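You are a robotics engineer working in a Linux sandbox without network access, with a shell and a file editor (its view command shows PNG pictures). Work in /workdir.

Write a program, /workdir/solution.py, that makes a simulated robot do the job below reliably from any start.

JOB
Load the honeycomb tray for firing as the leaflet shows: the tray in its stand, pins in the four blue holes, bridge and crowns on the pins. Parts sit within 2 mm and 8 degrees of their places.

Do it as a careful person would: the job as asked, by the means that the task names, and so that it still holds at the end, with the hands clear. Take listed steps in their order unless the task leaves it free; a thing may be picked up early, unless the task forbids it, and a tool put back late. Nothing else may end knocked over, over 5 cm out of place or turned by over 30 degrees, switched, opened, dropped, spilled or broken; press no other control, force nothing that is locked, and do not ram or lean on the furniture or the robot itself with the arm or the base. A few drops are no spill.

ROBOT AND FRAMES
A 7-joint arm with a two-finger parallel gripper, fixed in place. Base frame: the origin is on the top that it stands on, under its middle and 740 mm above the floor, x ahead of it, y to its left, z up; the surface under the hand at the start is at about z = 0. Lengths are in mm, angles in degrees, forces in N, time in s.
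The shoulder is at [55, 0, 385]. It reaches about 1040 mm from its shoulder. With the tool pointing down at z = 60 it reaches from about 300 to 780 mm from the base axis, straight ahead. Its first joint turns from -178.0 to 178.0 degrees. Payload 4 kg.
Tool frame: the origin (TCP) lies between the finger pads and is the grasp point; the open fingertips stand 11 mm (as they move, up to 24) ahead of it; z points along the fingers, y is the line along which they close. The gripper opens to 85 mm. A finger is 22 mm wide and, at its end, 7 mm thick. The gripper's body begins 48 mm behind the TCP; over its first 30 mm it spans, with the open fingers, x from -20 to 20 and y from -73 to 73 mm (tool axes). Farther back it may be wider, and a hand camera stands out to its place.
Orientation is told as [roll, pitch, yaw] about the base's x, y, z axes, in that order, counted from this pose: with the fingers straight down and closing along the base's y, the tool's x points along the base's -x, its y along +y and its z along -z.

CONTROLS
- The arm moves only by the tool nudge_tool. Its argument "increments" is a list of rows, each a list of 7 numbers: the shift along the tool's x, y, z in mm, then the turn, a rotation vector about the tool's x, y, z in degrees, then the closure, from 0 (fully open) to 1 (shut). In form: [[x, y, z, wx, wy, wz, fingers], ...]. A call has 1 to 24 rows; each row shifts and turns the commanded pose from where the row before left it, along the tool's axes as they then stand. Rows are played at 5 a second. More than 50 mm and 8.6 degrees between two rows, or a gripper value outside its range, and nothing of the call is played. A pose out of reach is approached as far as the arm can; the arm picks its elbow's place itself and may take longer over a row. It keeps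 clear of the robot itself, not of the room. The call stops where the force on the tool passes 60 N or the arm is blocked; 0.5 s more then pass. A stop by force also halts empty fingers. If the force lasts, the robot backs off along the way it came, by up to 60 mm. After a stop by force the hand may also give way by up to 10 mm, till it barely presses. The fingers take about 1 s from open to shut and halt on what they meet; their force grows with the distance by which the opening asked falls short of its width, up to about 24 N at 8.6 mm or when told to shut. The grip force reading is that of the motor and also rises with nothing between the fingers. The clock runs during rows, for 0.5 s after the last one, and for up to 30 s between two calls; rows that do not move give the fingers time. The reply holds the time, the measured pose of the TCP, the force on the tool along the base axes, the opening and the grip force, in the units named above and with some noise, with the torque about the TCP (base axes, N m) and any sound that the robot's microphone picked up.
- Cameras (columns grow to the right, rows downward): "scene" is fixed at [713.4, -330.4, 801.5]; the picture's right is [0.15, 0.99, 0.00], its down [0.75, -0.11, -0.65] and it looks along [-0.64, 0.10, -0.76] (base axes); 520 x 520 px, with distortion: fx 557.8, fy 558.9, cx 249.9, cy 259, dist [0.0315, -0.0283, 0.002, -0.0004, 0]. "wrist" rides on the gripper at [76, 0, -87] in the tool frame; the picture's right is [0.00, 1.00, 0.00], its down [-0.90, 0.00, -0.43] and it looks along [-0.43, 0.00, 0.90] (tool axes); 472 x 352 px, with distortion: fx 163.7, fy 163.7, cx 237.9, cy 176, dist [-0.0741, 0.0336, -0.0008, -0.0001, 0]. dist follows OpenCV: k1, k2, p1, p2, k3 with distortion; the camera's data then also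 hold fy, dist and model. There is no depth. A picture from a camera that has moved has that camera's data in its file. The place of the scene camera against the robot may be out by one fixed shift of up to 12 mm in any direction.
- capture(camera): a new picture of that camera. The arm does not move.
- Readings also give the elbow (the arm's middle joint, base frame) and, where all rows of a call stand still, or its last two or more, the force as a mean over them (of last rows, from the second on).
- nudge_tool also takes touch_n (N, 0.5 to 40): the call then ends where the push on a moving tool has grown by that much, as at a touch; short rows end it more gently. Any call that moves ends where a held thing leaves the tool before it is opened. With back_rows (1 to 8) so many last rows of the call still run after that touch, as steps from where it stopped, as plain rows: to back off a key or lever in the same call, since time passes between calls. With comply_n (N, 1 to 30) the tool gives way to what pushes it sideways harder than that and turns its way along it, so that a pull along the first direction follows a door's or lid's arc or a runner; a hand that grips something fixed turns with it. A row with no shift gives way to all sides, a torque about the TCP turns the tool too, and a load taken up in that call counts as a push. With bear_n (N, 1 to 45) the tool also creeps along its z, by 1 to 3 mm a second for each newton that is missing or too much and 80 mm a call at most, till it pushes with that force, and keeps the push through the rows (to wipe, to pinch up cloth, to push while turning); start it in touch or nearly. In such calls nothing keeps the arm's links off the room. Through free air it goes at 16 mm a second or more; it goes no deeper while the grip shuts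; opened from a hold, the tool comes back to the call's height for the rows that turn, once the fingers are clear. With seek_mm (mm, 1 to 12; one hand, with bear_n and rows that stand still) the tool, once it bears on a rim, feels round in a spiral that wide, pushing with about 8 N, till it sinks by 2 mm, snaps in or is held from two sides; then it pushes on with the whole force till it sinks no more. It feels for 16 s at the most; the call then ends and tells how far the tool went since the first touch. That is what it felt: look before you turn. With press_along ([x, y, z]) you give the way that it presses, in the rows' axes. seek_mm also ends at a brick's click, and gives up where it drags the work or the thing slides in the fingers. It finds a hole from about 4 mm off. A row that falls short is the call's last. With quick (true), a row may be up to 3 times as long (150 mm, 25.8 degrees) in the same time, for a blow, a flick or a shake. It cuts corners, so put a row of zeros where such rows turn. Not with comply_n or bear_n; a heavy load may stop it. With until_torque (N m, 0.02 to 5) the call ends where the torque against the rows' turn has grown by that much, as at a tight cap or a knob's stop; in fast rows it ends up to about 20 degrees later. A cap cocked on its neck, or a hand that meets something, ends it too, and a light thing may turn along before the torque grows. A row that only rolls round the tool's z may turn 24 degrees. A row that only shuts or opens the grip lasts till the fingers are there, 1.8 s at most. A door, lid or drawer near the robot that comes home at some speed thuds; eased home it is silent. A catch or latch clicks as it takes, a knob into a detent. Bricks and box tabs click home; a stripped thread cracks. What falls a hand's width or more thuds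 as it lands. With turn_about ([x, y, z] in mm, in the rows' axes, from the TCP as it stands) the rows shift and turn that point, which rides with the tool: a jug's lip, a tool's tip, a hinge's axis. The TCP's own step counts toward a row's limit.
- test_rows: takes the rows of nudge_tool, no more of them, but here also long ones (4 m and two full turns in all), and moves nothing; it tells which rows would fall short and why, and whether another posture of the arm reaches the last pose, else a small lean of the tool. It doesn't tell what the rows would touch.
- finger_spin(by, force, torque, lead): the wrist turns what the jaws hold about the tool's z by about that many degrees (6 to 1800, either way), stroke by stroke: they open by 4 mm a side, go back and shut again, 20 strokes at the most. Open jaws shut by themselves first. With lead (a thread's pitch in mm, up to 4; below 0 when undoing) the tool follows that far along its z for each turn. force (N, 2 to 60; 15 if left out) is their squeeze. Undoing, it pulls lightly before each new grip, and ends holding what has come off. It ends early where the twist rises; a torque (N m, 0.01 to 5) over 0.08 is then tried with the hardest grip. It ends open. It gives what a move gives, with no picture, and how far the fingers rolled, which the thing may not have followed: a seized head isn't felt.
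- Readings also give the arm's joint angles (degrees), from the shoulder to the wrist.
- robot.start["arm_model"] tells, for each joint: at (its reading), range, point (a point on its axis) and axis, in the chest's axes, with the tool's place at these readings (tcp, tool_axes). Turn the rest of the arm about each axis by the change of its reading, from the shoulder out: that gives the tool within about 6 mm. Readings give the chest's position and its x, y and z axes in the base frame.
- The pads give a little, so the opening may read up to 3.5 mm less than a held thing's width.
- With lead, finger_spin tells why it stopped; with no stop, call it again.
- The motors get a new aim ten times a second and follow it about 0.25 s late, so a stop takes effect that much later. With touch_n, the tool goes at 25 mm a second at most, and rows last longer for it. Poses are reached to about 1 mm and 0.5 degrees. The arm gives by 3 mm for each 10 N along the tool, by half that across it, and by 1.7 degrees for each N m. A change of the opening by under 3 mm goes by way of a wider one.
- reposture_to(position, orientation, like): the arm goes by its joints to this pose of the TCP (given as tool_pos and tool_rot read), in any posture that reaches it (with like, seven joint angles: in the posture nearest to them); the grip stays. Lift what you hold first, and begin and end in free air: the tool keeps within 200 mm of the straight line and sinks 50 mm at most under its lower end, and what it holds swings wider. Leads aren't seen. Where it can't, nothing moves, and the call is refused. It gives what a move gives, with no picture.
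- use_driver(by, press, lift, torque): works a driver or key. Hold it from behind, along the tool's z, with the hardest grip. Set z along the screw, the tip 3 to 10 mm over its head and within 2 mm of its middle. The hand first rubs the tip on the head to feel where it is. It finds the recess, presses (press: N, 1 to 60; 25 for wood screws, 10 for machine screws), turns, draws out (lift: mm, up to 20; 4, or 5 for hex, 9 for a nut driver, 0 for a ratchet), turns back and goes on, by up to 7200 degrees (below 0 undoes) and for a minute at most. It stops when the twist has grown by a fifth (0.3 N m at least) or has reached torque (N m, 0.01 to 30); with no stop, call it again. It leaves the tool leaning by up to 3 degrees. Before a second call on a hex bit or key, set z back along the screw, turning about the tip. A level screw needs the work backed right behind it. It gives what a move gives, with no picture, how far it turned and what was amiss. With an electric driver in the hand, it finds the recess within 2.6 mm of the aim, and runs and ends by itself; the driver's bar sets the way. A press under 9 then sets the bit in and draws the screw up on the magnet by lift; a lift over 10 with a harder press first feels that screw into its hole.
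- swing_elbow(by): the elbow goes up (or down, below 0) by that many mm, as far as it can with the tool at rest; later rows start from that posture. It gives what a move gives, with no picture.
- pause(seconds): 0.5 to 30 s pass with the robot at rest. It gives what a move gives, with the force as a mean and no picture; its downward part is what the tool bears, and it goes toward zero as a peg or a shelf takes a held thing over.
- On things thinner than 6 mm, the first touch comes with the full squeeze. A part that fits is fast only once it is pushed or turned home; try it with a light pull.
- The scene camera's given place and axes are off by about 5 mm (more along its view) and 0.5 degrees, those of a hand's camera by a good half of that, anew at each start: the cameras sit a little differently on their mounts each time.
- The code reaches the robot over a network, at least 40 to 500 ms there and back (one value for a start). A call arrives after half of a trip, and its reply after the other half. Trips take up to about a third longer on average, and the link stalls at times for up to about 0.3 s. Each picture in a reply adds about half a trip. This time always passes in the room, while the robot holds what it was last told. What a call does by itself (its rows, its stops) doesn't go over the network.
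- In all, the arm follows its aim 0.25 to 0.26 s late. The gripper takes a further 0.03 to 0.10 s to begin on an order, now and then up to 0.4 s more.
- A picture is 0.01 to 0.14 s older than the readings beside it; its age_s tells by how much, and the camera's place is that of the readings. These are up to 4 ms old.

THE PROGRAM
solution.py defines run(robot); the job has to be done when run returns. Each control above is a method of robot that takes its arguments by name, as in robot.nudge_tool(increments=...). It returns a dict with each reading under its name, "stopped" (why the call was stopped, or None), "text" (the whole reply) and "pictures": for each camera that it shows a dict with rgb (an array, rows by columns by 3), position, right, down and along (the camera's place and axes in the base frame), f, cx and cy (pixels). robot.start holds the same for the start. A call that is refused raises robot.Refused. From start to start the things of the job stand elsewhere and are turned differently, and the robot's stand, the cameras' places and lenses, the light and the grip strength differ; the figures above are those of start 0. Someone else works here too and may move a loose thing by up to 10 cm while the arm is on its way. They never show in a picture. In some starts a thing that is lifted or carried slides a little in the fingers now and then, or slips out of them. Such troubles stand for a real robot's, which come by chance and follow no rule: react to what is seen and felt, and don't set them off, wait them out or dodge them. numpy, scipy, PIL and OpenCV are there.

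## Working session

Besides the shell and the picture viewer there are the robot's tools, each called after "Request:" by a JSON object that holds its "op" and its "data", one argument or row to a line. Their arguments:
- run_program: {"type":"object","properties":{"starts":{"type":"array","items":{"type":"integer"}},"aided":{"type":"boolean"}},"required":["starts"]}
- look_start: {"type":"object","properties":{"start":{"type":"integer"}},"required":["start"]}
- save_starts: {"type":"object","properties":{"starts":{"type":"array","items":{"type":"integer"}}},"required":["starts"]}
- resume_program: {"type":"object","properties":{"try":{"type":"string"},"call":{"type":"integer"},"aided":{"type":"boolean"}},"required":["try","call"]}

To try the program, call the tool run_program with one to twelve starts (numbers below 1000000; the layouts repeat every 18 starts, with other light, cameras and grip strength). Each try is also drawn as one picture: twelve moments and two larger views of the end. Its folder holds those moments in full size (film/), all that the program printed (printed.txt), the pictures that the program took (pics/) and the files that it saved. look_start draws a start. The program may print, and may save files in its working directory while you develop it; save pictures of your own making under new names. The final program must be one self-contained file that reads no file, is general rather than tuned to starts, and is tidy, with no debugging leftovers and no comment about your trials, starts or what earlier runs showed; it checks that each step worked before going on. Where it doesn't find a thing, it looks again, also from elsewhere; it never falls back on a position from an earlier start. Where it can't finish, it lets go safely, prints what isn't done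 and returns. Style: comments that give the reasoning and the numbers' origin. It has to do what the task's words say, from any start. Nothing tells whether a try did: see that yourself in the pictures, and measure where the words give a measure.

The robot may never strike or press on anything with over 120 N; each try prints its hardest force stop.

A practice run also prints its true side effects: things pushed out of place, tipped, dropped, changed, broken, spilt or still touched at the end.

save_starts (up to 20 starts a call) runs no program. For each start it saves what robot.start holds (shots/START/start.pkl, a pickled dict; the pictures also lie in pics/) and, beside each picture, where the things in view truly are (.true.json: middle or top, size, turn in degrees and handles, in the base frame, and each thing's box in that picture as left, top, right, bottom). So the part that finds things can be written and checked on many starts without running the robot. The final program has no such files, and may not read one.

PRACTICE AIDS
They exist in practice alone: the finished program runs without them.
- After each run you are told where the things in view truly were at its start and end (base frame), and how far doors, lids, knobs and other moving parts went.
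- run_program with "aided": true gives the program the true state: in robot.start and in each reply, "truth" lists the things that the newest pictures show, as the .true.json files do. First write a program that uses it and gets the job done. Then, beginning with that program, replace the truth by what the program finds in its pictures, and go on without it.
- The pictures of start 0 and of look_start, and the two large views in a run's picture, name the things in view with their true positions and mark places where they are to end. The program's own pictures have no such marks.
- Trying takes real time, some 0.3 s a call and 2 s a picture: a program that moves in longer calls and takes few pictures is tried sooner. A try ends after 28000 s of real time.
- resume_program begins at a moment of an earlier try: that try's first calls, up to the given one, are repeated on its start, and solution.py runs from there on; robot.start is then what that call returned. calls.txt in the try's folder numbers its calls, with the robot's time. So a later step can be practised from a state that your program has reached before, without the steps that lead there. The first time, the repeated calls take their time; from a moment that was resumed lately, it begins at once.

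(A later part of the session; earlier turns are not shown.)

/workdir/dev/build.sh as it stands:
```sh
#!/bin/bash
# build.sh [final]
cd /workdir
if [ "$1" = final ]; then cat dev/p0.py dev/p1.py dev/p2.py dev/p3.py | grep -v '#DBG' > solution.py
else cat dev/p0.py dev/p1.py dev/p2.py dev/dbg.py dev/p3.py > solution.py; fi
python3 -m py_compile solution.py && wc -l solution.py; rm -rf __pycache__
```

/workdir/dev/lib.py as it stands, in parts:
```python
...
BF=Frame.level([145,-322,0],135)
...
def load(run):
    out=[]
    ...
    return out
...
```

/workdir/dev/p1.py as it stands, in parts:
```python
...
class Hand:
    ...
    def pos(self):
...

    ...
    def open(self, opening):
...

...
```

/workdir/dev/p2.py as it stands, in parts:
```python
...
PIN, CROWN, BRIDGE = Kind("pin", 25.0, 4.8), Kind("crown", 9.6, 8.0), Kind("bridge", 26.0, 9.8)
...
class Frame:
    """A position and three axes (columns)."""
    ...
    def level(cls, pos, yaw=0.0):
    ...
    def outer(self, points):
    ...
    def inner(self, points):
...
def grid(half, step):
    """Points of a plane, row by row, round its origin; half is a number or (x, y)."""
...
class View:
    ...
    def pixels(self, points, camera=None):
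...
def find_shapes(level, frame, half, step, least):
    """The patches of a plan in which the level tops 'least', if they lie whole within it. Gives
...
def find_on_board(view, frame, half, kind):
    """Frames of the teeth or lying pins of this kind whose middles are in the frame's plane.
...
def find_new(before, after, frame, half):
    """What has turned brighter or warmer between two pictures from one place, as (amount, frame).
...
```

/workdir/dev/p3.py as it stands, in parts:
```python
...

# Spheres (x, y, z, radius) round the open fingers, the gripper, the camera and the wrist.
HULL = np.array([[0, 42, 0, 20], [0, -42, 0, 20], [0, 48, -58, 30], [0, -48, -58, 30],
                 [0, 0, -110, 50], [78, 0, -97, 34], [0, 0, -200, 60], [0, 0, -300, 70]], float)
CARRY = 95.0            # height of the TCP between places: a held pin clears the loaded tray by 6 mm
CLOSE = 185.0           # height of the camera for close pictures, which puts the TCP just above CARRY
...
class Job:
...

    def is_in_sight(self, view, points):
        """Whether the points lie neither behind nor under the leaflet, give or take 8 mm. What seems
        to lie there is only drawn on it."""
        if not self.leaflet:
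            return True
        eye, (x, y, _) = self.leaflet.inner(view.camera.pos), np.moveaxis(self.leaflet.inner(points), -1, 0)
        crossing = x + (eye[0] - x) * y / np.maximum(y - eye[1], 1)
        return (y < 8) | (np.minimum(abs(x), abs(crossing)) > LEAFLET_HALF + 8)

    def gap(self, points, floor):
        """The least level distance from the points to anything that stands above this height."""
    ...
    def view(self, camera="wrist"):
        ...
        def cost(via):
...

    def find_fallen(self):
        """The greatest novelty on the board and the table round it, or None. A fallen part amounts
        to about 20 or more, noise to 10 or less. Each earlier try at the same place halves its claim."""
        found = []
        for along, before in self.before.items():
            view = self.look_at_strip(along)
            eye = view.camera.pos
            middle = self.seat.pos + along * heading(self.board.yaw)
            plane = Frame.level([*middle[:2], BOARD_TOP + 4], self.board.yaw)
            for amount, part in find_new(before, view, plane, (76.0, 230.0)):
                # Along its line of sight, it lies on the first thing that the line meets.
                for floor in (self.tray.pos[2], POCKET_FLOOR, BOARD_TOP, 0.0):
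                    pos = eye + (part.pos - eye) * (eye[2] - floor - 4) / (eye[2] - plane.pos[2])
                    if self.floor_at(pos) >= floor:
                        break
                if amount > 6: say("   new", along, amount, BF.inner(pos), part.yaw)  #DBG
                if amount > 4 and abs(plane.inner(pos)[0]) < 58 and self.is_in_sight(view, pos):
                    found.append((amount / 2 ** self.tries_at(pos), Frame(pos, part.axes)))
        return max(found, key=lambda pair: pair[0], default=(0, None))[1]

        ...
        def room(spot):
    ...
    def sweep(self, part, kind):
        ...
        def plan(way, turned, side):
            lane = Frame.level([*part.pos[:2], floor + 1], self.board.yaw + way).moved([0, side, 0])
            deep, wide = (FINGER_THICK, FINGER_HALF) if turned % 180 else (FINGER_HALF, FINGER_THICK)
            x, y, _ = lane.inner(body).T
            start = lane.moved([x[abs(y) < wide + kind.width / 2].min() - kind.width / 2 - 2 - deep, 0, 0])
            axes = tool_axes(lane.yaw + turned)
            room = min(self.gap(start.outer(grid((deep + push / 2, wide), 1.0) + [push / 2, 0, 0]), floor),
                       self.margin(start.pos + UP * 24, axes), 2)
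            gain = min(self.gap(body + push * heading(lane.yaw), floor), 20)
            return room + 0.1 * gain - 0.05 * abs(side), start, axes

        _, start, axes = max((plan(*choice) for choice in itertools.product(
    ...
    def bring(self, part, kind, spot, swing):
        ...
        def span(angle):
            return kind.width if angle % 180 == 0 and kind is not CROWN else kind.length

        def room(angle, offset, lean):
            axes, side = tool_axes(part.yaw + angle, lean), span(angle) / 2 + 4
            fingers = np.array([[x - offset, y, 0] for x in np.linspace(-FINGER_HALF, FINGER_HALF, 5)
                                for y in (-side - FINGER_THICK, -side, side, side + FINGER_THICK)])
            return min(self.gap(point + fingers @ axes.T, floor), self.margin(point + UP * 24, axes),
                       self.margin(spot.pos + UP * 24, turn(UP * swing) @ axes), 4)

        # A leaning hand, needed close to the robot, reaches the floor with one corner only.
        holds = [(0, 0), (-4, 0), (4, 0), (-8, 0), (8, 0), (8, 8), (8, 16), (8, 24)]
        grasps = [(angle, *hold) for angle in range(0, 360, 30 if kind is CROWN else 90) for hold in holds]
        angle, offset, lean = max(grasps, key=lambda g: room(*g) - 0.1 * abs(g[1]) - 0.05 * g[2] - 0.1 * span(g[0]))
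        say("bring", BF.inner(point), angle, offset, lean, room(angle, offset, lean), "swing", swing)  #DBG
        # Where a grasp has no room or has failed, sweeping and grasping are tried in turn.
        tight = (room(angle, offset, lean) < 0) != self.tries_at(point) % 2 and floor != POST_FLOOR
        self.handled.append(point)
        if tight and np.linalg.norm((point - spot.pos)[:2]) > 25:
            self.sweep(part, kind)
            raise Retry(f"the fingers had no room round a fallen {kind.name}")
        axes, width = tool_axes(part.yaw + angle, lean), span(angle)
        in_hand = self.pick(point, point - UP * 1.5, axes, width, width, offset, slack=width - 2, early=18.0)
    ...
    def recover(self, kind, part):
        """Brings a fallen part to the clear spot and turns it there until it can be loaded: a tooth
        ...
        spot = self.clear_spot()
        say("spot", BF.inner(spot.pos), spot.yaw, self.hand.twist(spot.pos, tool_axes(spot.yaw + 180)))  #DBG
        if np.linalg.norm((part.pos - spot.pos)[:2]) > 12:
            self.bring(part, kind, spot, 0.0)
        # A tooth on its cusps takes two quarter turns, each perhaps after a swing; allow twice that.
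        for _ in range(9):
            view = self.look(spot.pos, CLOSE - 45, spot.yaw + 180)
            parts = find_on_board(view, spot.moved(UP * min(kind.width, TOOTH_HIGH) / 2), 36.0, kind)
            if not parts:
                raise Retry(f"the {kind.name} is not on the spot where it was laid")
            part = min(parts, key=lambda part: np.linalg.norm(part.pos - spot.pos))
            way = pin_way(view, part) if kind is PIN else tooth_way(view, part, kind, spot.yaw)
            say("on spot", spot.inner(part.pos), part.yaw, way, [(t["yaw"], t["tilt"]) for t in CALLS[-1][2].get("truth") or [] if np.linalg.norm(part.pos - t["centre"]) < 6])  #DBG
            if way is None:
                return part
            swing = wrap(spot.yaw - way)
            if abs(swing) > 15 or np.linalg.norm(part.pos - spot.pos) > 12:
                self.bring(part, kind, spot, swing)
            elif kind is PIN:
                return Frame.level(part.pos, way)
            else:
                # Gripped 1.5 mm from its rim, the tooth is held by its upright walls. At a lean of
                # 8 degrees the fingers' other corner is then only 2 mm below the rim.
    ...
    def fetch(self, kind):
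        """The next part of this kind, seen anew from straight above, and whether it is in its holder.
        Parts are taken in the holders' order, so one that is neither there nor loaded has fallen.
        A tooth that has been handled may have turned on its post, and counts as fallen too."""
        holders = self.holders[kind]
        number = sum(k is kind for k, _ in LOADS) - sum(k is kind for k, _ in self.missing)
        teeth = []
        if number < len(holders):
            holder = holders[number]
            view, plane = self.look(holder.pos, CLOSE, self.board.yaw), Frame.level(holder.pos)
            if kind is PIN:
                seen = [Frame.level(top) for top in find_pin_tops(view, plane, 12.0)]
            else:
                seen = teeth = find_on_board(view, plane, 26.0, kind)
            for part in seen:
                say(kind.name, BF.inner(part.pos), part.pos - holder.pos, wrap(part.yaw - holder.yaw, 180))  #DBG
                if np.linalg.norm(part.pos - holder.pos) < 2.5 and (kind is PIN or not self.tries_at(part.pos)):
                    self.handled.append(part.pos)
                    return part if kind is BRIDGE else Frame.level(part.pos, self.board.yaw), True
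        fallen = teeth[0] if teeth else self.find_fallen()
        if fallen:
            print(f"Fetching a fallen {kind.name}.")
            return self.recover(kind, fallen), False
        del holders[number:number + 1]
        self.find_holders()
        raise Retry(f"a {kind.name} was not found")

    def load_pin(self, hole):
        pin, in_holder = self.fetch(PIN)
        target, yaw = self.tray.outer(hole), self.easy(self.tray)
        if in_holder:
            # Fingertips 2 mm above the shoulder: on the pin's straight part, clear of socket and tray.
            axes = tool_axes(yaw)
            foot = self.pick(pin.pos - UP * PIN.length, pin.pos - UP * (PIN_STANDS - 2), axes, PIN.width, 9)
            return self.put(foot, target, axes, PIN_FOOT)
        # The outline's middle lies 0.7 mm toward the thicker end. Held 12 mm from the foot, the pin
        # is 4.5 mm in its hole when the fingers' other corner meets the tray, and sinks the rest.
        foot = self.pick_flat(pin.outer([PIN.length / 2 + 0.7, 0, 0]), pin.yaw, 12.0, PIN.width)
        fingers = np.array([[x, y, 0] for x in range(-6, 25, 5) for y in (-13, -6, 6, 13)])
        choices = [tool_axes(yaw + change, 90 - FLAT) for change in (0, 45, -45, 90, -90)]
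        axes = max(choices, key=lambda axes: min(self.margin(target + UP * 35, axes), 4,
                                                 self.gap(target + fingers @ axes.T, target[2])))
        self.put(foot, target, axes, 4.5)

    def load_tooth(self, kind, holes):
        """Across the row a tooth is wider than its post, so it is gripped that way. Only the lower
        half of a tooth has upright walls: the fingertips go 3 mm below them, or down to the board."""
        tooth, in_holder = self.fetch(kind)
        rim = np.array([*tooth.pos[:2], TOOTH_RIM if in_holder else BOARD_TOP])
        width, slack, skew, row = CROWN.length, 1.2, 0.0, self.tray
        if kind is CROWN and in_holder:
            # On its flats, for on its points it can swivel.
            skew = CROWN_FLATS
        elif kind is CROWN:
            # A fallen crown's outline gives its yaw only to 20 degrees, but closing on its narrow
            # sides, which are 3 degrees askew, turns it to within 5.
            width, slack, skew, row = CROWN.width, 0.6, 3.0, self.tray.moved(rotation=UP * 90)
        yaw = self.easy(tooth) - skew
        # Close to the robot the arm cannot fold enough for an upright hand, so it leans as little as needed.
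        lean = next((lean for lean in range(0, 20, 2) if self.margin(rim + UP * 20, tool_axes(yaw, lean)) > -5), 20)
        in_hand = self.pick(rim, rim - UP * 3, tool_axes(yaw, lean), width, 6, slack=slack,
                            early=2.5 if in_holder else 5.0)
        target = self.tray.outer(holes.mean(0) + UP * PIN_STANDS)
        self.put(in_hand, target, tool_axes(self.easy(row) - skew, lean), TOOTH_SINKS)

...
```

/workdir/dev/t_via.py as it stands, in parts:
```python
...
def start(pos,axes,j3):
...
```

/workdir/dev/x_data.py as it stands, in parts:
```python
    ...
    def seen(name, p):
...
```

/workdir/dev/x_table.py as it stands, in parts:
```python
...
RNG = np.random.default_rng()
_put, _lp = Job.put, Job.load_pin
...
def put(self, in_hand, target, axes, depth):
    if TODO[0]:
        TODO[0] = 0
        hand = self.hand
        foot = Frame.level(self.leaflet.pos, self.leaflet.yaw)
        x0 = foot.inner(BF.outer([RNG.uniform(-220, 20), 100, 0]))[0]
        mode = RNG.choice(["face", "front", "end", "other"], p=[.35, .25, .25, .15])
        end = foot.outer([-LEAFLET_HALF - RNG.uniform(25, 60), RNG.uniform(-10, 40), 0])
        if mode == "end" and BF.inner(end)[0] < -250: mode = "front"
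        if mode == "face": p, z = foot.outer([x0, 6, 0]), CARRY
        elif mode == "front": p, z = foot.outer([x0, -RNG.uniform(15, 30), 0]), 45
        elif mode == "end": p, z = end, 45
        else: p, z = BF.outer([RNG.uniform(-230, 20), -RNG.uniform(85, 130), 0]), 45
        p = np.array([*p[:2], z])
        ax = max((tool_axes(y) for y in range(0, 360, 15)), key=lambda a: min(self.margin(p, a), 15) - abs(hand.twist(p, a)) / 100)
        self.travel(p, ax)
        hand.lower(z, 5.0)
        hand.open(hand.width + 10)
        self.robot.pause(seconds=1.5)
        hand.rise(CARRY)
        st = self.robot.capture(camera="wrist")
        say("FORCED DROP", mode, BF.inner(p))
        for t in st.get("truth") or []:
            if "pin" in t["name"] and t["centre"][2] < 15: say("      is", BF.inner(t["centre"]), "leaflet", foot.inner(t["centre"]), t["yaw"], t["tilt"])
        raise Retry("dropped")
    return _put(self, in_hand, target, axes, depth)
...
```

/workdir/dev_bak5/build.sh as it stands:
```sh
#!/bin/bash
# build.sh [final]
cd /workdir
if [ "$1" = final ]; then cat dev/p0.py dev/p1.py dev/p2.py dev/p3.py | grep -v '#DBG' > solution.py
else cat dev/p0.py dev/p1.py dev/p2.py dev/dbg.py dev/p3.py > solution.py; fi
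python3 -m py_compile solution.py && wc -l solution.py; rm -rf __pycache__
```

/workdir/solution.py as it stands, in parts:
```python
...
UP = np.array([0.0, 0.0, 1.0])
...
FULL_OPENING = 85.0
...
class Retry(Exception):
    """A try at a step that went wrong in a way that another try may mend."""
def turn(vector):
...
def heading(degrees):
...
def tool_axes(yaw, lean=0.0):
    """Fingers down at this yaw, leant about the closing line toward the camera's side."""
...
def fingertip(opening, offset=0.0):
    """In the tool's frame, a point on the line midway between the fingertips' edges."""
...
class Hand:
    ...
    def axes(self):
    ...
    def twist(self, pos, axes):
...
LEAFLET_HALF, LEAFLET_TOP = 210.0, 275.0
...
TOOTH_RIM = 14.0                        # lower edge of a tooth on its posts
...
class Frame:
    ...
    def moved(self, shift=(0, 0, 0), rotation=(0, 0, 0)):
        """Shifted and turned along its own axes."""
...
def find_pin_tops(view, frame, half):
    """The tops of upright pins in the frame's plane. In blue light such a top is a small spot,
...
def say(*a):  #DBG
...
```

```bash
cd /workdir && for r in 138 145; do echo == $r; grep -v "mount\|pocket \|^board\|^over\|^holders\|pin fits\|^tray?\|^seated\|^grasp\|^in hand\|^tray gr\|^spot\|^inspect\|^down\|^pin \[" runs/038_start$r/say.txt | cut -c1-125 | head -62; done
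```

```text
== 138
leaflet [[107.48 178.00 -6.00] 144.00]
tray down [-0.31 -0.06 1.97] [-0.10 0.30 0.90]
gripped 4.80 27.50 [0.24 -0.19 33.30] [0.10 0.30 -0.70] [[-45.00 0]]
FORCED DROP end [-151.07 156.05 45.00]
      is [-151.32 156.98 13.00] leaflet [-262.99 20.56 13.00] -45.00 0
RETRY dropped [140.90 -538.90 94.70] [-150.47 156.27 94.70]
bring [-155.79 173.71 0.00] 90 8 8 4 swing 0.00
   floor at [-156.50 174.60 24.65] [0.70 0.50 1.60]
RETRY the fingers met something on their way to the part [128.10 -554.40 49.30] [-152.38 176.28 49.30]
bring [-155.61 174.52 0.00] 90 8 8 4 swing 0.00
sweep [-174.44 174.52 1.00] 0.00 0.00 4.00
RETRY the fingers had no room round a fallen pin [123.10 -547.90 24.00] [-144.25 175.22 24.00]
   new -105 13.58 [-151.35 146.74 4.00] -135.50
   new -210 11.35 [-150.13 147.28 4.00] -136.06
bring [-151.35 146.74 0.00] 270 8 8 4 swing 0.00
gripped 24.80 29.50 [7.37 -0.33 24.62] [-1.20 -1.80 2.80] [[-45.00 90]]
   laid [2.25 -0.36 -0.11] [0.40 1.30 0.90]
on spot [-1.35 2.61 2.40] -135.40 -135.40 [[-45.00 90]]
bring [-134.92 -40.17 6.00] 0 0 0 4 swing 30.40
   floor at [-135.23 -39.54 6.34] [-0.20 -0.60 0.90]
gripped 5.00 27.70 [0.49 -0.31 25.40] [0.20 -0.30 -0.80] [[-45.00 90]]
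   laid [-0.46 0.47 -0.20] [-1.10 -0.20 0.50]
on spot [-0.42 -0.50 2.40] -105.66 -105.66 [[-15.00 90]]
   floor at [-134.28 -36.86 5.90] [-0.40 -0.50 0.00]
gripped 5.30 27.70 [-5.69 0.79 34.46] [0.00 0.70 0.10] []
   upright again [-52.80 40.80 13.90 107.90 -16.60 33.20 -28.30]
gripped 5.00 27.10 [0.33 -0.20 33.00] [-0.20 -0.70 0.40] [[-45.00 1]]
FORCED DROP face [-124.35 146.51 95.00]
      is [-122.33 137.89 3.00] leaflet [-237.34 -2.83 3.00] -25.00 90
RETRY dropped [129.80 -514.40 95.00] [-125.30 146.80 95.00]
   new -105 12.19 [-121.42 137.68 4.00] 63.18
bring [-121.42 137.68 0.00] 90 8 16 1.17 swing 0.00
   floor at [-120.61 137.58 0.48] [0.20 -0.90 1.10]
gripped 24.70 29.40 [9.09 0.17 24.85] [-0.10 0.60 0.00] [[-25.00 89]]
   laid [0.55 -0.93 0.00] [0.30 0.50 1.40]
on spot [-0.23 0.82 2.40] -115.80 -115.80 [[-26.00 90]]
gripped 4.90 27.90 [-5.28 0.09 34.53] [0.10 1.30 3.40] []
   upright again [-55.10 40.80 10.90 107.30 -13.40 33.30 -41.20]
gripped 4.60 27.30 [0.67 -0.15 32.40] [-0.50 -0.60 0.80] [[-45.00 0]]
FORCED DROP face [-62.71 156.27 95.00]
      is [-62.23 135.76 3.00] leaflet [-178.31 -14.33 3.00] -32.00 90
RETRY dropped [78.80 -477.70 95.10] [-63.29 156.91 95.10]
   new 0 13.88 [-62.75 136.43 4.00] 58.06
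   new -105 8.65 [-62.31 138.66 4.00] 59.76
bring [-62.31 138.66 0.00] 180 0 0 -2.66 swing 0.00
sweep [-62.31 113.50 1.00] -270.00 -270.00 4.00
RETRY the fingers had no room round a fallen pin [105.00 -450.70 26.70] [-62.72 119.29 26.70]
   new 0 17.25 [-58.31 142.97 4.00] -136.94
   new -105 13.85 [-58.01 143.11 4.00] -138.17
bring [-58.01 143.11 0.00] 0 0 0 -10.11 swing 0.00
sweep [-58.01 117.63 1.00] -270.00 -270.00 4.00
RETRY the fingers had no room round a fallen pin [81.80 -467.10 24.40] [-57.91 147.29 24.40]
bring [-56.27 -85.67 0.00] 0 0 0 4 swing 0.00
   floor at [-55.26 -85.61 5.94] [0.00 0.20 0.00]
RETRY the fingers closed to 0.0 mm instead of 4.8 mm [244.60 -301.40 31.10] [-55.86 -84.99 31.10]
   new 0 8.12 [-57.51 -85.72 4.00] 67.32
   new 0 7.55 [-56.70 230.49 4.00] 134.82
bring [-57.51 -85.72 0.00] 0 0 0 4 swing 0.00
sweep [-76.75 -85.72 1.00] 0.00 0.00 4.00
RETRY the fingers had no room round a fallen pin [238.90 -294.50 24.10] [-46.95 -85.84 24.10]
RETRY a pin was not found [182.00 -358.40 94.00] [-51.90 -0.42 94.00]
gripped 4.60 27.50 [0.11 0.37 34.20] [0.40 -0.70 0.60] [[-45.00 2]]
== 145
leaflet [[142.50 174.85 -6.00] 141.00]
tray down [0.59 0.55 2.09] [0.60 0.40 -0.30]
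gripped 4.70 31.20 [-0.34 -0.25 33.90] [-1.00 0.20 0.10] [[-45.00 0]]
FORCED DROP front [-67.75 132.91 45.00]
      is [-67.18 135.06 13.00] leaflet [-210.69 -15.44 13.00] 45.00 0
RETRY dropped [97.70 -464.30 95.60] [-67.18 134.07 95.60]
bring [11.26 27.95 34.52] 0 0 0 4 swing 0.00
   floor at [11.40 27.43 35.14] [-0.30 -0.80 1.40]
RETRY the fingers closed to 0.1 mm instead of 4.8 mm [117.60 -332.90 60.40] [11.67 27.08 60.40]
RETRY a pin was not found [193.40 -364.60 100.40] [-64.35 -4.10 100.40]
gripped 5.00 31.10 [0.26 -0.25 33.90] [0.20 0.70 -0.10] [[-45.00 0]]
gripped 4.70 31.00 [-0.13 -0.05 33.50] [-0.10 -0.30 0.20] [[-45.00 0]]
FORCED DROP front [-177.48 117.46 45.00]
      is [-67.18 135.06 13.00] leaflet [-210.69 -15.44 13.00] 45.00 0
      is [-178.90 118.09 13.00] leaflet [-323.58 -20.64 13.00] -75.00 0
RETRY dropped [187.20 -532.30 95.20] [-178.54 118.86 95.20]
bring [-62.36 148.15 0.00] 0 8 8 2.64 swing 0.00
RETRY the hand met something above the part [77.90 -471.80 56.90] [-58.48 153.37 56.90]
bring [-62.64 147.24 0.00] 0 8 8 -8.86 swing 0.00
   floor at [-62.71 146.53 0.75] [0.80 -0.30 0.80]
RETRY the fingers closed to 0.0 mm instead of 4.8 mm [80.90 -470.20 26.70] [-59.47 150.12 26.70]
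   new 0 93.74 [-2.67 198.52 4.00] 148.65
   new 0 15.15 [-66.87 222.88 4.00] 89.91
bring [-65.94 150.47 0.00] 90 8 8 -7.66 swing 0.00
sweep [-74.94 134.89 1.00] -300.00 -300.00 4.00
RETRY the fingers had no room round a fallen pin [74.30 -478.20 25.90] [-60.46 160.44 25.90]
   new 0 29.51 [-53.60 134.91 4.00] 135.18
   new 0 104.45 [-2.84 203.88 4.00] 147.61
   new 0 28.14 [-65.22 224.34 4.00] 117.07
   new -105 6.72 [-127.74 -227.54 4.00] 97.89
   new -105 24.94 [-52.93 134.33 4.00] 135.14
bring [-53.60 134.91 0.00] 90 0 0 2.25 swing 0.00
   floor at [-54.21 134.69 0.17] [-0.60 -0.10 0.20]
gripped 24.90 33.60 [-0.15 -0.69 24.49] [0.10 0.20 -0.30] [[45.00 90]]
   laid [-0.90 -0.75 0.21] [-0.90 -0.20 0.90]
on spot [0.39 -1.30 2.40] -44.87 -44.87 [[45.00 90]]
bring [-138.32 -13.93 6.00] 180 0 0 4 swing -60.13
   floor at [-138.20 -13.52 6.24] [-0.30 0.80 1.40]
gripped 4.80 31.10 [-0.14 -0.34 25.60] [0.00 -0.70 -1.00] [[45.00 90]]
   laid [0.52 -0.05 -0.50] [1.10 0.60 1.20]
on spot [-0.17 0.01 2.40] -104.95 -104.95 [[-15.00 90]]
gripped 4.90 9.00 [-4.56 -0.29 34.88] [0.40 0.50 2.50] []
   upright again [-53.00 42.40 18.30 105.00 -21.30 36.10 -20.90]
gripped 5.00 31.00 [-0.28 -0.06 33.10] [-0.10 0.20 0.30] [[-45.00 0]]
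FORCED DROP end [-116.87 173.76 45.00]
      is [-178.90 118.09 13.00] leaflet [-323.58 -20.64 13.00] -75.00 0
      is [-117.38 172.53 13.00] leaflet [-256.70 27.08 13.00] -41.00 0
RETRY dropped [106.30 -527.40 95.40] [-117.87 172.60 95.40]
   new 0 11.15 [-58.99 -84.30 4.00] 65.87
   new -210 18.28 [-167.70 33.91 10.00] 143.35
bring [-167.70 33.91 6.00] 0 8 0 4 swing 0.00
   floor at [-167.75 33.57 15.14] [-0.40 0.70 0.10]
RETRY the fingers closed to 0.0 mm instead of 4.8 mm [233.40 -459.90 40.00] [-160.02 35.00 40.00]
   new -210 6.97 [-167.20 34.40 10.00] 140.58
bring [-167.20 34.40 6.00] 0 8 0 4 swing 0.00
sweep [-161.20 18.34 7.00] -270.00 -270.00 3.70
RETRY the fingers had no room round a fallen pin [244.40 -451.90 30.70] [-162.14 21.57 30.70]
   new -210 6.79 [-167.78 34.18 10.00] 141.04
bring [-118.17 191.50 0.00] 90 8 16 4 swing 0.00
gripped 2.50 28.20 [6.31 -0.33 25.87] [1.30 0.50 4.20] []
RETRY it slipped out of the fingers [93.30 -540.80 27.90] [-118.16 191.27 27.90]
   new 0 12.04 [-59.04 -83.96 4.00] 66.12
```

```bash
cd /workdir && cat > dev/t_nov.py <<'E'
exec(open('/workdir/dev/lib.py').read())
import os
out=[]
for d in sorted(sum((glob.glob('runs/'+g) for g in sys.argv[1:]),[])):
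    run=os.path.basename(d)
    if not os.path.exists(d+'/log.pkl'): continue
    V=[v for v in load(run) if v.name=='wrist' and abs(v.state['gripper_width']-20)<2.5 and v.camera.pos[2]>188]
    before={}; seen=set()
    for v in V:
        p=BF.inner(v.camera.pos); along=min((0,-105,105,-210),key=lambda a:abs(a-p[0]))
        if abs(p[0]-along)>8 or abs(p[1])>8: continue
        if along not in before: before[along]=v; continue
        T=[t for t in v.state.get('truth') or [] if any(k in t['name'] for k in('pin','crown','bridge'))]
        key=(along,tuple(tuple(t['centre']) for t in T))
        if key in seen: continue
        seen.add(key)
        plane=Frame.level([*BF.outer([along,0,0])[:2],10],135)
        for r in find_new(before[along],v,plane,(76.,230.)):
            amount,part=r[:2]
            if abs(plane.inner(part.pos)[0])>58 or np.linalg.norm(BF.inner(part.pos)[:2])<50 and along==0: continue
            def dist(t):
                c=np.array(t['centre']); e=v.camera.pos
                return np.linalg.norm(e+(c-e)*(e[2]-10)/(e[2]-c[2])-part.pos)
            t=min(T,key=dist,default=None); real=t is not None and dist(t)<9 and t['centre'][2]<17
            fits=[k.name for k in (PIN,CROWN,BRIDGE) if any(np.linalg.norm(o.pos-part.pos)<6 for o in find_on_board(v,Frame.level(part.pos),24.,k))]
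            out.append((real,t['name'].split()[1]+('^' if t['tilt']<20 else '') if real else '',float(amount),fits,np.round(BF.inner(part.pos)[:2]),run))
pickle.dump(out,open('/tmp/nov.pkl','wb'))
for name in sorted({o[1] for o in out}):
    O=[o for o in out if o[1]==name]
    print('==',name or 'false',len(O))
    if name: print(' '.join('%d%s%s'%(o[2],'T' if abs(o[4][1])>75 or abs(o[4][0])>200 else '','+' if name.strip('^') in o[3] else '') for o in sorted(O,key=lambda o:o[2])))
    else:
        for o in sorted(O,key=lambda o:-o[2]):
            if o[2]>5 and o[4][1]<150 or o[3]: print('%s:%d%s%s'%(o[5][1:3]+'_'+o[5][9:],o[2],o[4].astype(int),o[3] or ''),end=' ')
        print()
E
python3 dev/t_nov.py '024*' '026*' '038*' 2>&1 | cut -c1-3000; grep -n "def find_new" -A 16 dev/p2.py
```

```text
430:def find_new(before, after, frame, half):
431-    """What has turned brighter or warmer between two pictures from one place, as (amount, frame).
432-    It must also stand out from what lies round it, which a shadow that has gone does not. Blurring
433-    by 2 mm takes out the tray's holes, and 1 mm of leeway the edges that shift between pictures."""
434-    def layers(view):
435-        rgb = blur(np.log(view.plan(frame, half, step) + 8), 2 / step)
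436-        return np.dstack([rgb, 1.5 * (rgb[..., 0] - rgb[..., 2])])
437-
438-    step = 0.5
439-    old, new = layers(before), layers(after)
440-    gain = new - cv2.dilate(old, disc(1, step)) - np.median(new - old, (0, 1))
441-    level = np.minimum(gain, cv2.morphologyEx(new, cv2.MORPH_TOPHAT, np.ones((41, 41)))).max(-1)
442-    level[after.pixels(frame.outer(grid(half, step)))[..., 1] > after.centre[1]] = 0      # the fingers' half
443-    return [(amount, part) for part, _, _, amount in find_shapes(level, frame, half, step, 0.08)]
444-
445-
446-def pin_way(view, pin):
```

```bash
cd /workdir && python3 - <<'E'
exec(open('/workdir/dev/lib.py').read())
V=load('038_start145'); v=V[20]; print(v.name,v.state.keys()); print({(v.name,round(v.state['gripper_width'])) for v in V})
E
```

```text
look_at_strip dict_keys(['stopped', 'text', 'time', 'tool_pos', 'tool_rot', 'contact_force', 'moment', 'gripper_width', 'finger_force', 'joint angles', 'elbow', "joints allow a turn about the tool's z of", 'chest position', 'chest axes', 'truth', 'pictures', 'call'])
{('recover', 13), ('find_seat', 85), ('move_tray', 68), ('find_holders', 20), ('find_tray', 85), ('look_at_strip', 20), ('fetch', 20), ('study_tray', 69), ('move_tray', 56), ('inspect', 20), ('recover', 33), ('find_board', 85), ('study_tray', 85), ('find_holders', 85)}
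```

```bash
cd /workdir && sed -i "s/v.name=='wrist' and abs(v.state\['gripper_width'\]-20)<2.5 and v.camera.pos\[2\]>188/v.name=='look_at_strip'/" dev/t_nov.py && python3 dev/t_nov.py '024*' '026*' '038*' 2>&1 | cut -c1-3000
```

```text
== false 141
38_145:18[-168   34] 26_68:18[110 -16] 26_71:18[110 -16] 26_68:18[108 -16] 38_135:15[-170   32] 24_58:15[-56 -81] 38_145:14[-167   34] 26_68:12[-58 -83] 26_68:12[109 -17] 26_68:12[109 -20] 24_58:11[-56 -82] 38_145:11[-166   34] 38_135:11[-169   33] 38_145:9[-166   34] 26_67:9[-164   33] 26_67:8[110 -20] 26_67:7[110 -20] 26_72:7[109 -19] 26_67:7[110 -20] 38_135:7[-191   19] 26_69:7[109 -20] 24_57:6[  40 -221] 26_67:6[109 -20] 26_70:6[109 -20] 38_145:6[-127 -220] 26_71:6[ 88 -82] 38_145:6[-168   35] 38_138:5[-134 -220] 26_67:5[109 -20] 38_130:5[-193   49] 26_68:5[  47 -223] 26_67:5[109 -20] 26_71:5[110 -20] 
== bridge^ 1
95+
== crown 9
5T 8T 23+ 25+ 25+ 30+ 34+ 35+ 36+
== crown^ 2
27+ 29+
== pin 27
8T+ 11T+ 12T+ 13T+ 13T+ 17T+ 20+ 21+ 22+ 24+ 24T+ 25+ 26+ 27T+ 29+ 30+ 30+ 31T+ 32+ 32+ 33+ 34+ 36+ 37+ 38+ 41+ 45+
== pin^ 18
1T 2T 2T 2T 2T 2T 2T 2T 2T 2T 2T 3T 3T 3T 3T 4T 4T 4T
```

```bash
cd /workdir && python3 - <<'E'
def sub(path, old, new):
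    s=open(path).read(); assert s.count(old)==1,(path,old,s.count(old)); open(path,'w').write(s.replace(old,new))
p='dev/p2.py'
sub(p,'''    level[after.pixels(frame.outer(grid(half, step)))[..., 1] > after.centre[1]] = 0      # the fingers' half
    return [(amount, part) for part, _, _, amount in find_shapes(level, frame, half, step, 0.08)]
''','''    for view in (before, after):        # leave out the fingers' half, and the blur from the picture's edges
        column, row = np.moveaxis(view.pixels(frame.outer(grid(half, step))), -1, 0)
        level[(row > view.centre[1]) | (row < 8) | (column < 8) | (column > view.rgb.shape[1] - 9)] = 0
    return [(amount, part) for part, length, _, amount in find_shapes(level, frame, half, step, 0.06)
            if length < 1.5 * BRIDGE.length]
''')
E
python3 dev/t_nov.py '024*' '026*' '038*' 2>&1 | cut -c1-2500; grep -n "def gap" -A 14 dev/p3.py;  grep -n "def margin" -A 3 dev/p3.py; sed -n '/def sweep/,/def pick_flat/p' dev/p3.py | grep DBG; sed -n '/def recover/,/def inspect/p' dev/p3.py | grep DBG; grep -n "find_fallen()\|self.recover(" dev/p3.py
```

```text
== false 121
38_145:21[-168   34] 26_71:21[110 -16] 26_68:20[110 -15] 26_68:20[108 -15] 38_135:18[-170   32] 38_145:17[-167   33] 38_135:15[-169   32] 26_71:15[112 -14] 26_68:15[108 -17] 38_145:14[-167   34] 38_130:13[-193   50] 26_67:13[-166   33] 26_71:13[112 -14] 26_68:12[109 -20] 38_145:12[-166   33] 26_71:12[111 -14] 38_135:10[-192   44] 38_130:10[-168   33] 26_67:9[-168   33] 38_145:9[-168   34] 26_67:9[110 -20] 26_67:8[109 -16] 26_67:8[109 -17] 38_135:8[-169   33] 26_67:8[110 -20] 26_72:8[109 -19] 26_67:8[110 -20] 26_69:8[109 -20] 26_67:7[109 -20] 26_70:7[109 -20] 26_67:7[-167   34] 26_71:7[-219 -218] 26_68:7[-165   37] 26_67:7[-167   33] 26_68:7[-166   38] 38_130:6[-66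  32] 24_58:5[-108   34] 26_67:5[109 -20] 38_130:5[-165   35] 38_135:5[-190   20] 24_58:1[-98 217]['crown'] 38_145:1[128  39]['crown'] 26_67:1[134  38]['crown'] 
== bridge^ 1
98+
== crown 9
8T 10T 25+ 27+ 27+ 31+ 36+ 37+ 38+
== crown^ 2
28+ 31+
== pin 27
9T+ 12T+ 13T+ 14T+ 14T+ 18T+ 22+ 24+ 25+ 25+ 26T+ 26+ 27+ 28T+ 30+ 31+ 31+ 32T+ 33+ 33+ 34+ 35+ 37+ 38+ 39+ 42+ 47+
== pin^ 18
1T 2T 2T 2T 2T 2T 3T 3T 3T 3T 3T 3T 3T 4T 4T 4T 5T 5T
53:    def gap(self, points, floor):
54-        """The least level distance from the points to anything that stands above this height."""
55-        things = [(self.hand.shoulder, 110.0), (self.seat.pos - UP * TRAY_THICK, STAND_RADIUS)]
56-        things += [(pin.pos, 7.0) for pin in self.holders[PIN]]
57-        things += [(tooth.pos - UP * TOOTH_HIGH / 2, kind.length / 2)
58-                   for kind in (CROWN, BRIDGE) for tooth in self.holders[kind]]
59-        if self.seated:
60-            things += [(point, 11.0) for point in self.tray.outer(grid(28.5, 19.0)).reshape(-1, 3)]
61-            things += [(self.tray.outer(BLUE_HOLES[hole] + UP * PIN_STANDS), kind.width / 2)
62-                       for kind, holes in LOADS if (kind, holes) not in self.missing for hole in holes]
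63-        return min(np.linalg.norm((points - top)[..., :2], axis=-1).min() - radius
64-                   for top, radius in things if top[2] > floor + 2)
65-
66-    def is_clear(self, poses):
67-        """Whether the way through the poses is no tighter than its two ends."""
33:    def margin(self, pos, axes):
34-        """The least of the hand's distances, in mm or degrees, from the leaflet and from the
35-        arm's limits. The last joint turns about 150 degrees either way with ease."""
36-        margins = [self.hand.room(pos, axes), 150 - abs(self.hand.twist(pos, axes))]
        say("sweep", BF.inner(start.pos), start.yaw - 135, split_axes(axes)[0] - 135, _)  #DBG
        say("bring", BF.inner(point), angle, offset, lean, room(angle, offset, lean), "swing", swing)  #DBG
        say("spot", BF.inner(spot.pos), spot.yaw, self.hand.twist(spot.pos, tool_axes(spot.yaw + 180)))  #DBG
            say("on spot", spot.inner(part.pos), part.yaw, way, [(t["yaw"], t["tilt"]) for t in CALLS[-1][2].get("truth") or [] if np.linalg.norm(part.pos - t["centre"]) < 6])  #DBG
640:        fallen = teeth[0] if teeth else self.find_fallen()
643:            return self.recover(kind, fallen), False
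```

```bash
cd /workdir && python3 - <<'E'
def sub(path, old, new):
    s=open(path).read(); assert s.count(old)==1,(path,old,s.count(old)); open(path,'w').write(s.replace(old,new))
p='dev/p3.py'
s=open(p).read()
a=s.index('    def margin(self, pos, axes):'); b=s.index('    def is_in_sight(')
s=s[:a]+'''    def leaflet_gap(self, points):
        """How far each point is before the leaflet, above it, or past its ends, known to 12 mm."""
        if not self.leaflet:
            return np.full(len(points), np.inf)
        x, y, _ = self.leaflet.inner(points).T
        return np.max([-y, points[:, 2] - LEAFLET_TOP, abs(x) - LEAFLET_HALF - 12], 0)

    def margin(self, pos, axes, opening=FULL_OPENING):
        """The least of the hand's distances, in mm or degrees, from the leaflet and from the
        arm's limits. The last joint turns about 150 degrees either way with ease."""
        hull = np.vstack([[0, opening / 2, 0, 20], [0, -opening / 2, 0, 20], BODY])
        gaps = self.leaflet_gap(Frame(pos, axes).outer(hull[:, :3])) - hull[:, 3]
        return min(gaps.min(), self.hand.room(pos, axes), 150 - abs(self.hand.twist(pos, axes)))

'''+s[b:]
open(p,'w').write(s)
sub(p,'''# Spheres (x, y, z, radius) round the open fingers, the gripper, the camera and the wrist.
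HULL = np.array([[0, 42, 0, 20], [0, -42, 0, 20], [0, 48, -58, 30], [0, -48, -58, 30],
                 [0, 0, -110, 50], [78, 0, -97, 34], [0, 0, -200, 60], [0, 0, -300, 70]], float)
''','''# Spheres (x, y, z, radius) round the gripper, the camera and the wrist; 20 mm will do round a finger.
BODY = np.array([[0, 48, -58, 30], [0, -48, -58, 30], [0, 0, -110, 50], [78, 0, -97, 34],
                 [0, 0, -200, 60], [0, 0, -300, 70]], float)
''')
sub(p,'''    def find_fallen(self):
        """The greatest novelty on the board and the table round it, or None. A fallen part amounts
        to about 20 or more, noise to 10 or less. Each earlier try at the same place halves its claim."""
''','''    def find_fallen(self, kind):
        """The greatest novelty on the board and the table round it, or None. A part amounts to 20 or
        more on the board but only 8 on the pale table, and the gap by an emptied holder to as much
        as 20; so the right outline counts fourfold. Each earlier try at a place halves its claim."""
''')
sub(p,'''            for amount, part in find_new(before, view, plane, (76.0, 230.0)):
''','''            for amount, part in find_new(before, view, plane, (76.0, 230.0)):
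                outlines = find_on_board(view, Frame.level(part.pos), 24.0, kind)
                amount *= 4 if any(np.linalg.norm(other.pos - part.pos) < 6 for other in outlines) else 1
''')
sub(p,'if amount > 4 and abs(','if amount > 5 and abs(')
sub(p,'''            room = min(self.gap(start.outer(grid((deep + push / 2, wide), 1.0) + [push / 2, 0, 0]), floor),
                       self.margin(start.pos + UP * 24, axes), 2)
            gain = min(self.gap(body + push * heading(lane.yaw), floor), 20)
''','''            room = min(self.gap(start.outer(grid((deep + push / 2, wide), 1.0) + [push / 2, 0, 0]), floor),
                       *(self.margin(start.outer([x, 0, 24]), axes, 0.0) for x in (0, push)), 2)
            end = body + push * heading(lane.yaw)
            gain = min(self.gap(end, floor), self.leaflet_gap(end).min(), 20)
''')
sub(p,'''            return min(self.gap(point + fingers @ axes.T, floor), self.margin(point + UP * 24, axes),
                       self.margin(spot.pos + UP * 24, turn(UP * swing) @ axes), 4)
''','''            margin = min(self.margin(place - pose @ fingertip(2 * side, offset), pose, 2 * side)
                         for place, pose in ((point, axes), (spot.pos, turn(UP * swing) @ axes)))
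            # The margin has about 4 mm to spare, which the gap has not.
            return min(self.gap(point + fingers @ axes.T, floor), margin / 2 + 2, 4)
''')
sub(p,'''        grasps = [(angle, *hold) for angle in range(0, 360, 30 if kind is CROWN else 90) for hold in holds]
''','''        grasps = [(angle, *hold) for angle in range(0, 360, 30) for hold in holds]
''')
sub(p,'''            return kind.width if angle % 180 == 0 and kind is not CROWN else kind.length
''','''            return kind.width if angle % 180 == 0 and kind is not CROWN else kind.length
''')
sub(p,'''        angle, offset, lean = max(grasps, key=lambda g: room(*g) - 0.1 * abs(g[1]) - 0.05 * g[2] - 0.1 * span(g[0]))
''','''        angle, offset, lean = max(grasps, key=lambda grasp: room(*grasp) - cost(*grasp))
''')
sub(p,'''        # A leaning hand, needed close to the robot, reaches the floor with one corner only.
''','''        def cost(angle, offset, lean):
            askew = kind is not CROWN and angle % 90 != 0       # the closing fingers will turn the part
            return 0.1 * abs(offset) + 0.05 * lean + 0.1 * span(angle) + 1.5 * askew

        # A leaning hand, needed close to the robot, reaches the floor with one corner only.
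''')
sub(p,'''            if not parts:
                raise Retry(f"the {kind.name} is not on the spot where it was laid")
''','''            if not parts:
                # A pin that has come out of a wrong hole may have stayed upright.
                tops = find_pin_tops(view, spot.moved(UP * PIN.length), 18.0) if kind is PIN else []
                if tops:
                    return Frame.level(tops[0])
                raise Retry(f"the {kind.name} is not on the spot where it was laid")
''')
sub(p,'''        """The next part of this kind, seen anew from straight above, and whether it is in its holder.
''','''        """The next part of this kind, seen anew from straight above: in its holder, or on the board.
''')
sub(p,'return part if kind is BRIDGE else Frame.level(part.pos, self.board.yaw), True','return part if kind is BRIDGE else Frame.level(part.pos, self.board.yaw)')
sub(p,'self.find_fallen()','self.find_fallen(kind)')
sub(p,'return self.recover(kind, fallen), False','return self.recover(kind, fallen)')
sub(p,'pin, in_holder = self.fetch(PIN)','pin = self.fetch(PIN)')
sub(p,'''        if in_holder:
            # Fingertips 2 mm above the shoulder: on the pin's straight part, clear of socket and tray.
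''','''        if pin.pos[2] > PIN.length:
            # Upright. Fingertips 2 mm above the shoulder: on its straight part, clear of socket and tray.
''')
sub(p,'''        tooth, in_holder = self.fetch(kind)
''','''        tooth = self.fetch(kind)
        in_holder = tooth.pos[2] > TOOTH_RIM
''')
p='dev/x_table.py'
sub(p,'mode = RNG.choice(["face", "front", "end", "other"], p=[.35, .25, .25, .15])','mode = RNG.choice(["face", "front", "end", "other", "hole", "stand"], p=__P__)\n        if mode == "hole":\n            say("FORCED wrong hole"); _put(self, in_hand, target + self.tray.axes @ ([[0, -6, 0], [0, -12, 0], [6, -6, 0]][RNG.integers(3)] * np.sign(self.tray.inner(target))), axes, depth); raise Retry("dropped")')
sub(p,'''        else: p, z = BF''','''        elif mode == "stand": p, z = BF.outer([RNG.uniform(-170, -60), RNG.uniform(-20, 15), 0]), 42
        else: p, z = BF''')
sub(p,'ax = max((tool_axes(y) for y in range(0, 360, 15)), key=lambda a: min(self.margin(p, a), 15) - abs(hand.twist(p, a)) / 100)','ax = max((tool_axes(y, 0 if mode in ("face", "stand") else 14) for y in range(0, 360, 15)), key=lambda a: min(self.margin(p, a, 15), 8) - abs(hand.twist(p, a)) / 200 + RNG.random())')
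sub(p,'foot.outer([x0, 6, 0])','foot.outer([x0, 3, 0])')
E
grep -n "in_holder\|HULL" dev/p3.py | cut -c1-140; bash dev/build.sh && sed 's/__P__/[.3,.2,.15,.05,.2,.1]/' dev/x_table.py >> solution.py
```

```text
686:        in_holder = tooth.pos[2] > TOOTH_RIM
687:        rim = np.array([*tooth.pos[:2], TOOTH_RIM if in_holder else BOARD_TOP])
689:        if kind is CROWN and in_holder:
700:                            early=2.5 if in_holder else 5.0)
1503 solution.py
```

Request:
{"op": "run_program", "data": {
  "starts": [130,138,145],
  "aided": true
}}

```text
start 130: the program ran to its end; ended at 682 s after 399 calls; force stops 0; side effects: none; picture: runs/039_start130/film.png
truly, at the start (base frame, mm): honeycomb tray middle [199.0, -198.0, 7.0], turned -11.0 degrees; firing pin middle [226.0, -452.0, 20.0], turned -45.0 degrees; firing pin middle [204.0, -430.0, 20.0], turned -45.0 degrees; firing pin middle [181.0, -407.0, 20.0], turned -45.0 degrees; firing pin middle [249.0, -475.0, 20.0], turned -45.0 degrees; unglazed crown middle [57.0, -283.0, 19.0], turned 135.0 degrees; unglazed crown middle [29.0, -254.0, 19.0], turned 135.0 degrees; porcelain bridge middle [85.0, -226.0, 19.0], turned 135.0 degrees; leaflet middle [-48.0, -476.0, 133.0], turned 147.0 degrees; steel tray stand middle [145.0, -322.0, 16.0], turned 135.0 degrees; firing board middle [145.0, -322.0, 10.0], turned 135.0 degrees
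truly, at the end (base frame, mm): honeycomb tray middle [142.0, -322.0, 29.0], turned 134.0 degrees; firing pin middle [223.0, -454.0, 20.0], turned -45.0 degrees; firing pin middle [125.0, -327.0, 40.0], turned -48.0 degrees; firing pin middle [218.0, -511.0, 3.0], turned -129.0 degrees; firing pin middle [245.0, -477.0, 20.0], turned -44.0 degrees; unglazed crown middle [55.0, -282.0, 19.0], turned 134.0 degrees; unglazed crown middle [27.0, -254.0, 19.0], turned 134.0 degrees; porcelain bridge middle [83.0, -226.0, 19.0], turned 134.0 degrees; steel tray stand middle [143.0, -322.0, 16.0], turned 134.0 degrees; firing board middle [143.0, -322.0, 10.0], turned 134.0 degrees; leaflet middle [-48.0, -476.0, 133.0], turned 147.0 degrees; folded teal shirt middle [470.0, -652.0, 29.0], turned 136.0 degrees; folded teal shirt middle [467.0, -659.0, 9.0], turned 134.0 degrees
A step failed: dropped.
Fetching a fallen pin.
A step failed: dropped.
Fetching a fallen pin.
A step failed: the fingers closed to 0.0 mm instead of 4.8 mm.
Fetching a fallen pin.
A step failed: the fingers had no room round a fallen pin.
Fetching a fallen pin.
A step failed: the fingers closed to 0.0 mm instead of 4.8 mm.
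Fetching a fallen pin.
A step failed: the fingers had no room round a fallen pin.
Fetching a fallen pin.
A step failed: the fingers closed to 0.1 mm instead of 4.8 mm.
Fetching a fallen pin.
A step failed: the fingers had no room round a fallen pin.
Fetching a fallen pin.
A step failed: the fingers closed to 0.0 mm instead of 4.8 mm.
Fetching a fallen pin.
A step failed: it does not come free.
Stopped: it does not come free. Not in place: pin, pin, pin, bridge, crown, crown.

start 138: the program ran to its end; ended at 738 s after 453 calls; force stops 0; side effects: none; picture: runs/039_start138/film.png
truly, at the start (base frame, mm): honeycomb tray middle [314.0, -470.0, 10.0], turned 30.0 degrees; firing pin middle [226.0, -453.0, 20.0], turned -45.0 degrees; firing pin middle [204.0, -430.0, 20.0], turned -45.0 degrees; firing pin middle [181.0, -407.0, 20.0], turned -45.0 degrees; firing pin middle [249.0, -475.0, 20.0], turned -45.0 degrees; unglazed crown middle [57.0, -283.0, 19.0], turned 135.0 degrees; unglazed crown middle [28.0, -254.0, 19.0], turned 135.0 degrees; porcelain bridge middle [85.0, -226.0, 19.0], turned 135.0 degrees
truly, at the end (base frame, mm): honeycomb tray middle [145.0, -321.0, 29.0], turned 135.0 degrees; firing pin middle [141.0, -338.0, 40.0], turned -45.0 degrees; firing pin middle [166.0, -321.0, 40.0], turned -99.0 degrees; firing pin middle [128.0, -325.0, 40.0], turned 120.0 degrees; firing pin middle [145.0, -300.0, 40.0], turned 64.0 degrees; unglazed crown middle [57.0, -283.0, 19.0], turned 135.0 degrees; unglazed crown middle [28.0, -254.0, 19.0], turned 135.0 degrees; porcelain bridge middle [85.0, -226.0, 19.0], turned 135.0 degrees; steel tray stand middle [145.0, -322.0, 16.0], turned 135.0 degrees;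 firing board middle [145.0, -322.0, 10.0], turned 135.0 degrees; leaflet middle [-115.0, -450.0, 133.0], turned 144.0 degrees
A step failed: the fingers did not get down round the tray.
A step failed: dropped.
Fetching a fallen pin.
A step failed: dropped.
A step failed: a pin was not found.
A step failed: dropped.
Fetching a fallen pin.
A step failed: dropped.
Fetching a fallen pin.
Stopped: pins done. Not in place: bridge, crown, crown.

start 145: the program ran to its end; ended at 1168 s after 616 calls; force stops 0; side effects: none; picture: runs/039_start145/film.png
truly, at the start (base frame, mm): honeycomb tray middle [358.0, -341.0, 7.0], turned -13.0 degrees; firing pin middle [226.0, -452.0, 20.0], turned -45.0 degrees; firing pin middle [204.0, -430.0, 20.0], turned -45.0 degrees; firing pin middle [181.0, -407.0, 20.0], turned -45.0 degrees; firing pin middle [249.0, -475.0, 20.0], turned -45.0 degrees; unglazed crown middle [57.0, -283.0, 19.0], turned 135.0 degrees; unglazed crown middle [29.0, -254.0, 19.0], turned 135.0 degrees; porcelain bridge middle [85.0, -226.0, 19.0], turned 135.0 degrees; steel tray stand middle [145.0, -322.0, 16.0], turned 135.0 degrees; folded teal shirt middle [470.0, -652.0, 29.0], turned 136.0 degrees; firing board middle [145.0, -322.0, 10.0], turned 135.0 degrees; folded teal shirt middle [467.0, -659.0, 9.0], turned 134.0 degrees
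truly, at the end (base frame, mm): honeycomb tray middle [145.0, -322.0, 29.0], turned 135.0 degrees; firing pin middle [141.0, -339.0, 40.0], turned -45.0 degrees; firing pin middle [145.0, -301.0, 40.0], turned -59.0 degrees; firing pin middle [128.0, -326.0, 40.0], turned 133.0 degrees; firing pin middle [55.0, -523.0, 3.0], turned 166.0 degrees; unglazed crown middle [57.0, -283.0, 19.0], turned 135.0 degrees; unglazed crown middle [28.0, -254.0, 19.0], turned 135.0 degrees; porcelain bridge middle [85.0, -226.0, 19.0], turned 135.0 degrees; steel tray stand middle [145.0, -322.0, 16.0], turned 135.0 degrees; firing board middle [145.0, -322.0, 10.0], turned 135.0 degrees; leaflet middle [-138.0, -420.0, 133.0], turned 141.0 degrees; folded teal shirt middle [470.0, -652.0, 29.0], turned 136.0 degrees; folded teal shirt middle [467.0, -659.0, 9.0], turned 134.0 degrees
A step failed: dropped.
Fetching a fallen pin.
A step failed: dropped.
A step failed: a pin was not found.
A step failed: dropped.
Fetching a fallen pin.
A step failed: it slipped out of the fingers.
A step failed: a pin was not found.
A step failed: a pin was not found.
A step failed: a pin was not found.
A step failed: a pin was not found.
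A step failed: a pin was not found.
A step failed: a pin was not found.
Fetching a fallen pin.
A step failed: it does not come free.
A step failed: a pin was not found.
A step failed: a pin was not found.
A step failed: a pin was not found.
Stopped: a pin was not found. Not in place: pin, bridge, crown, crown.
```

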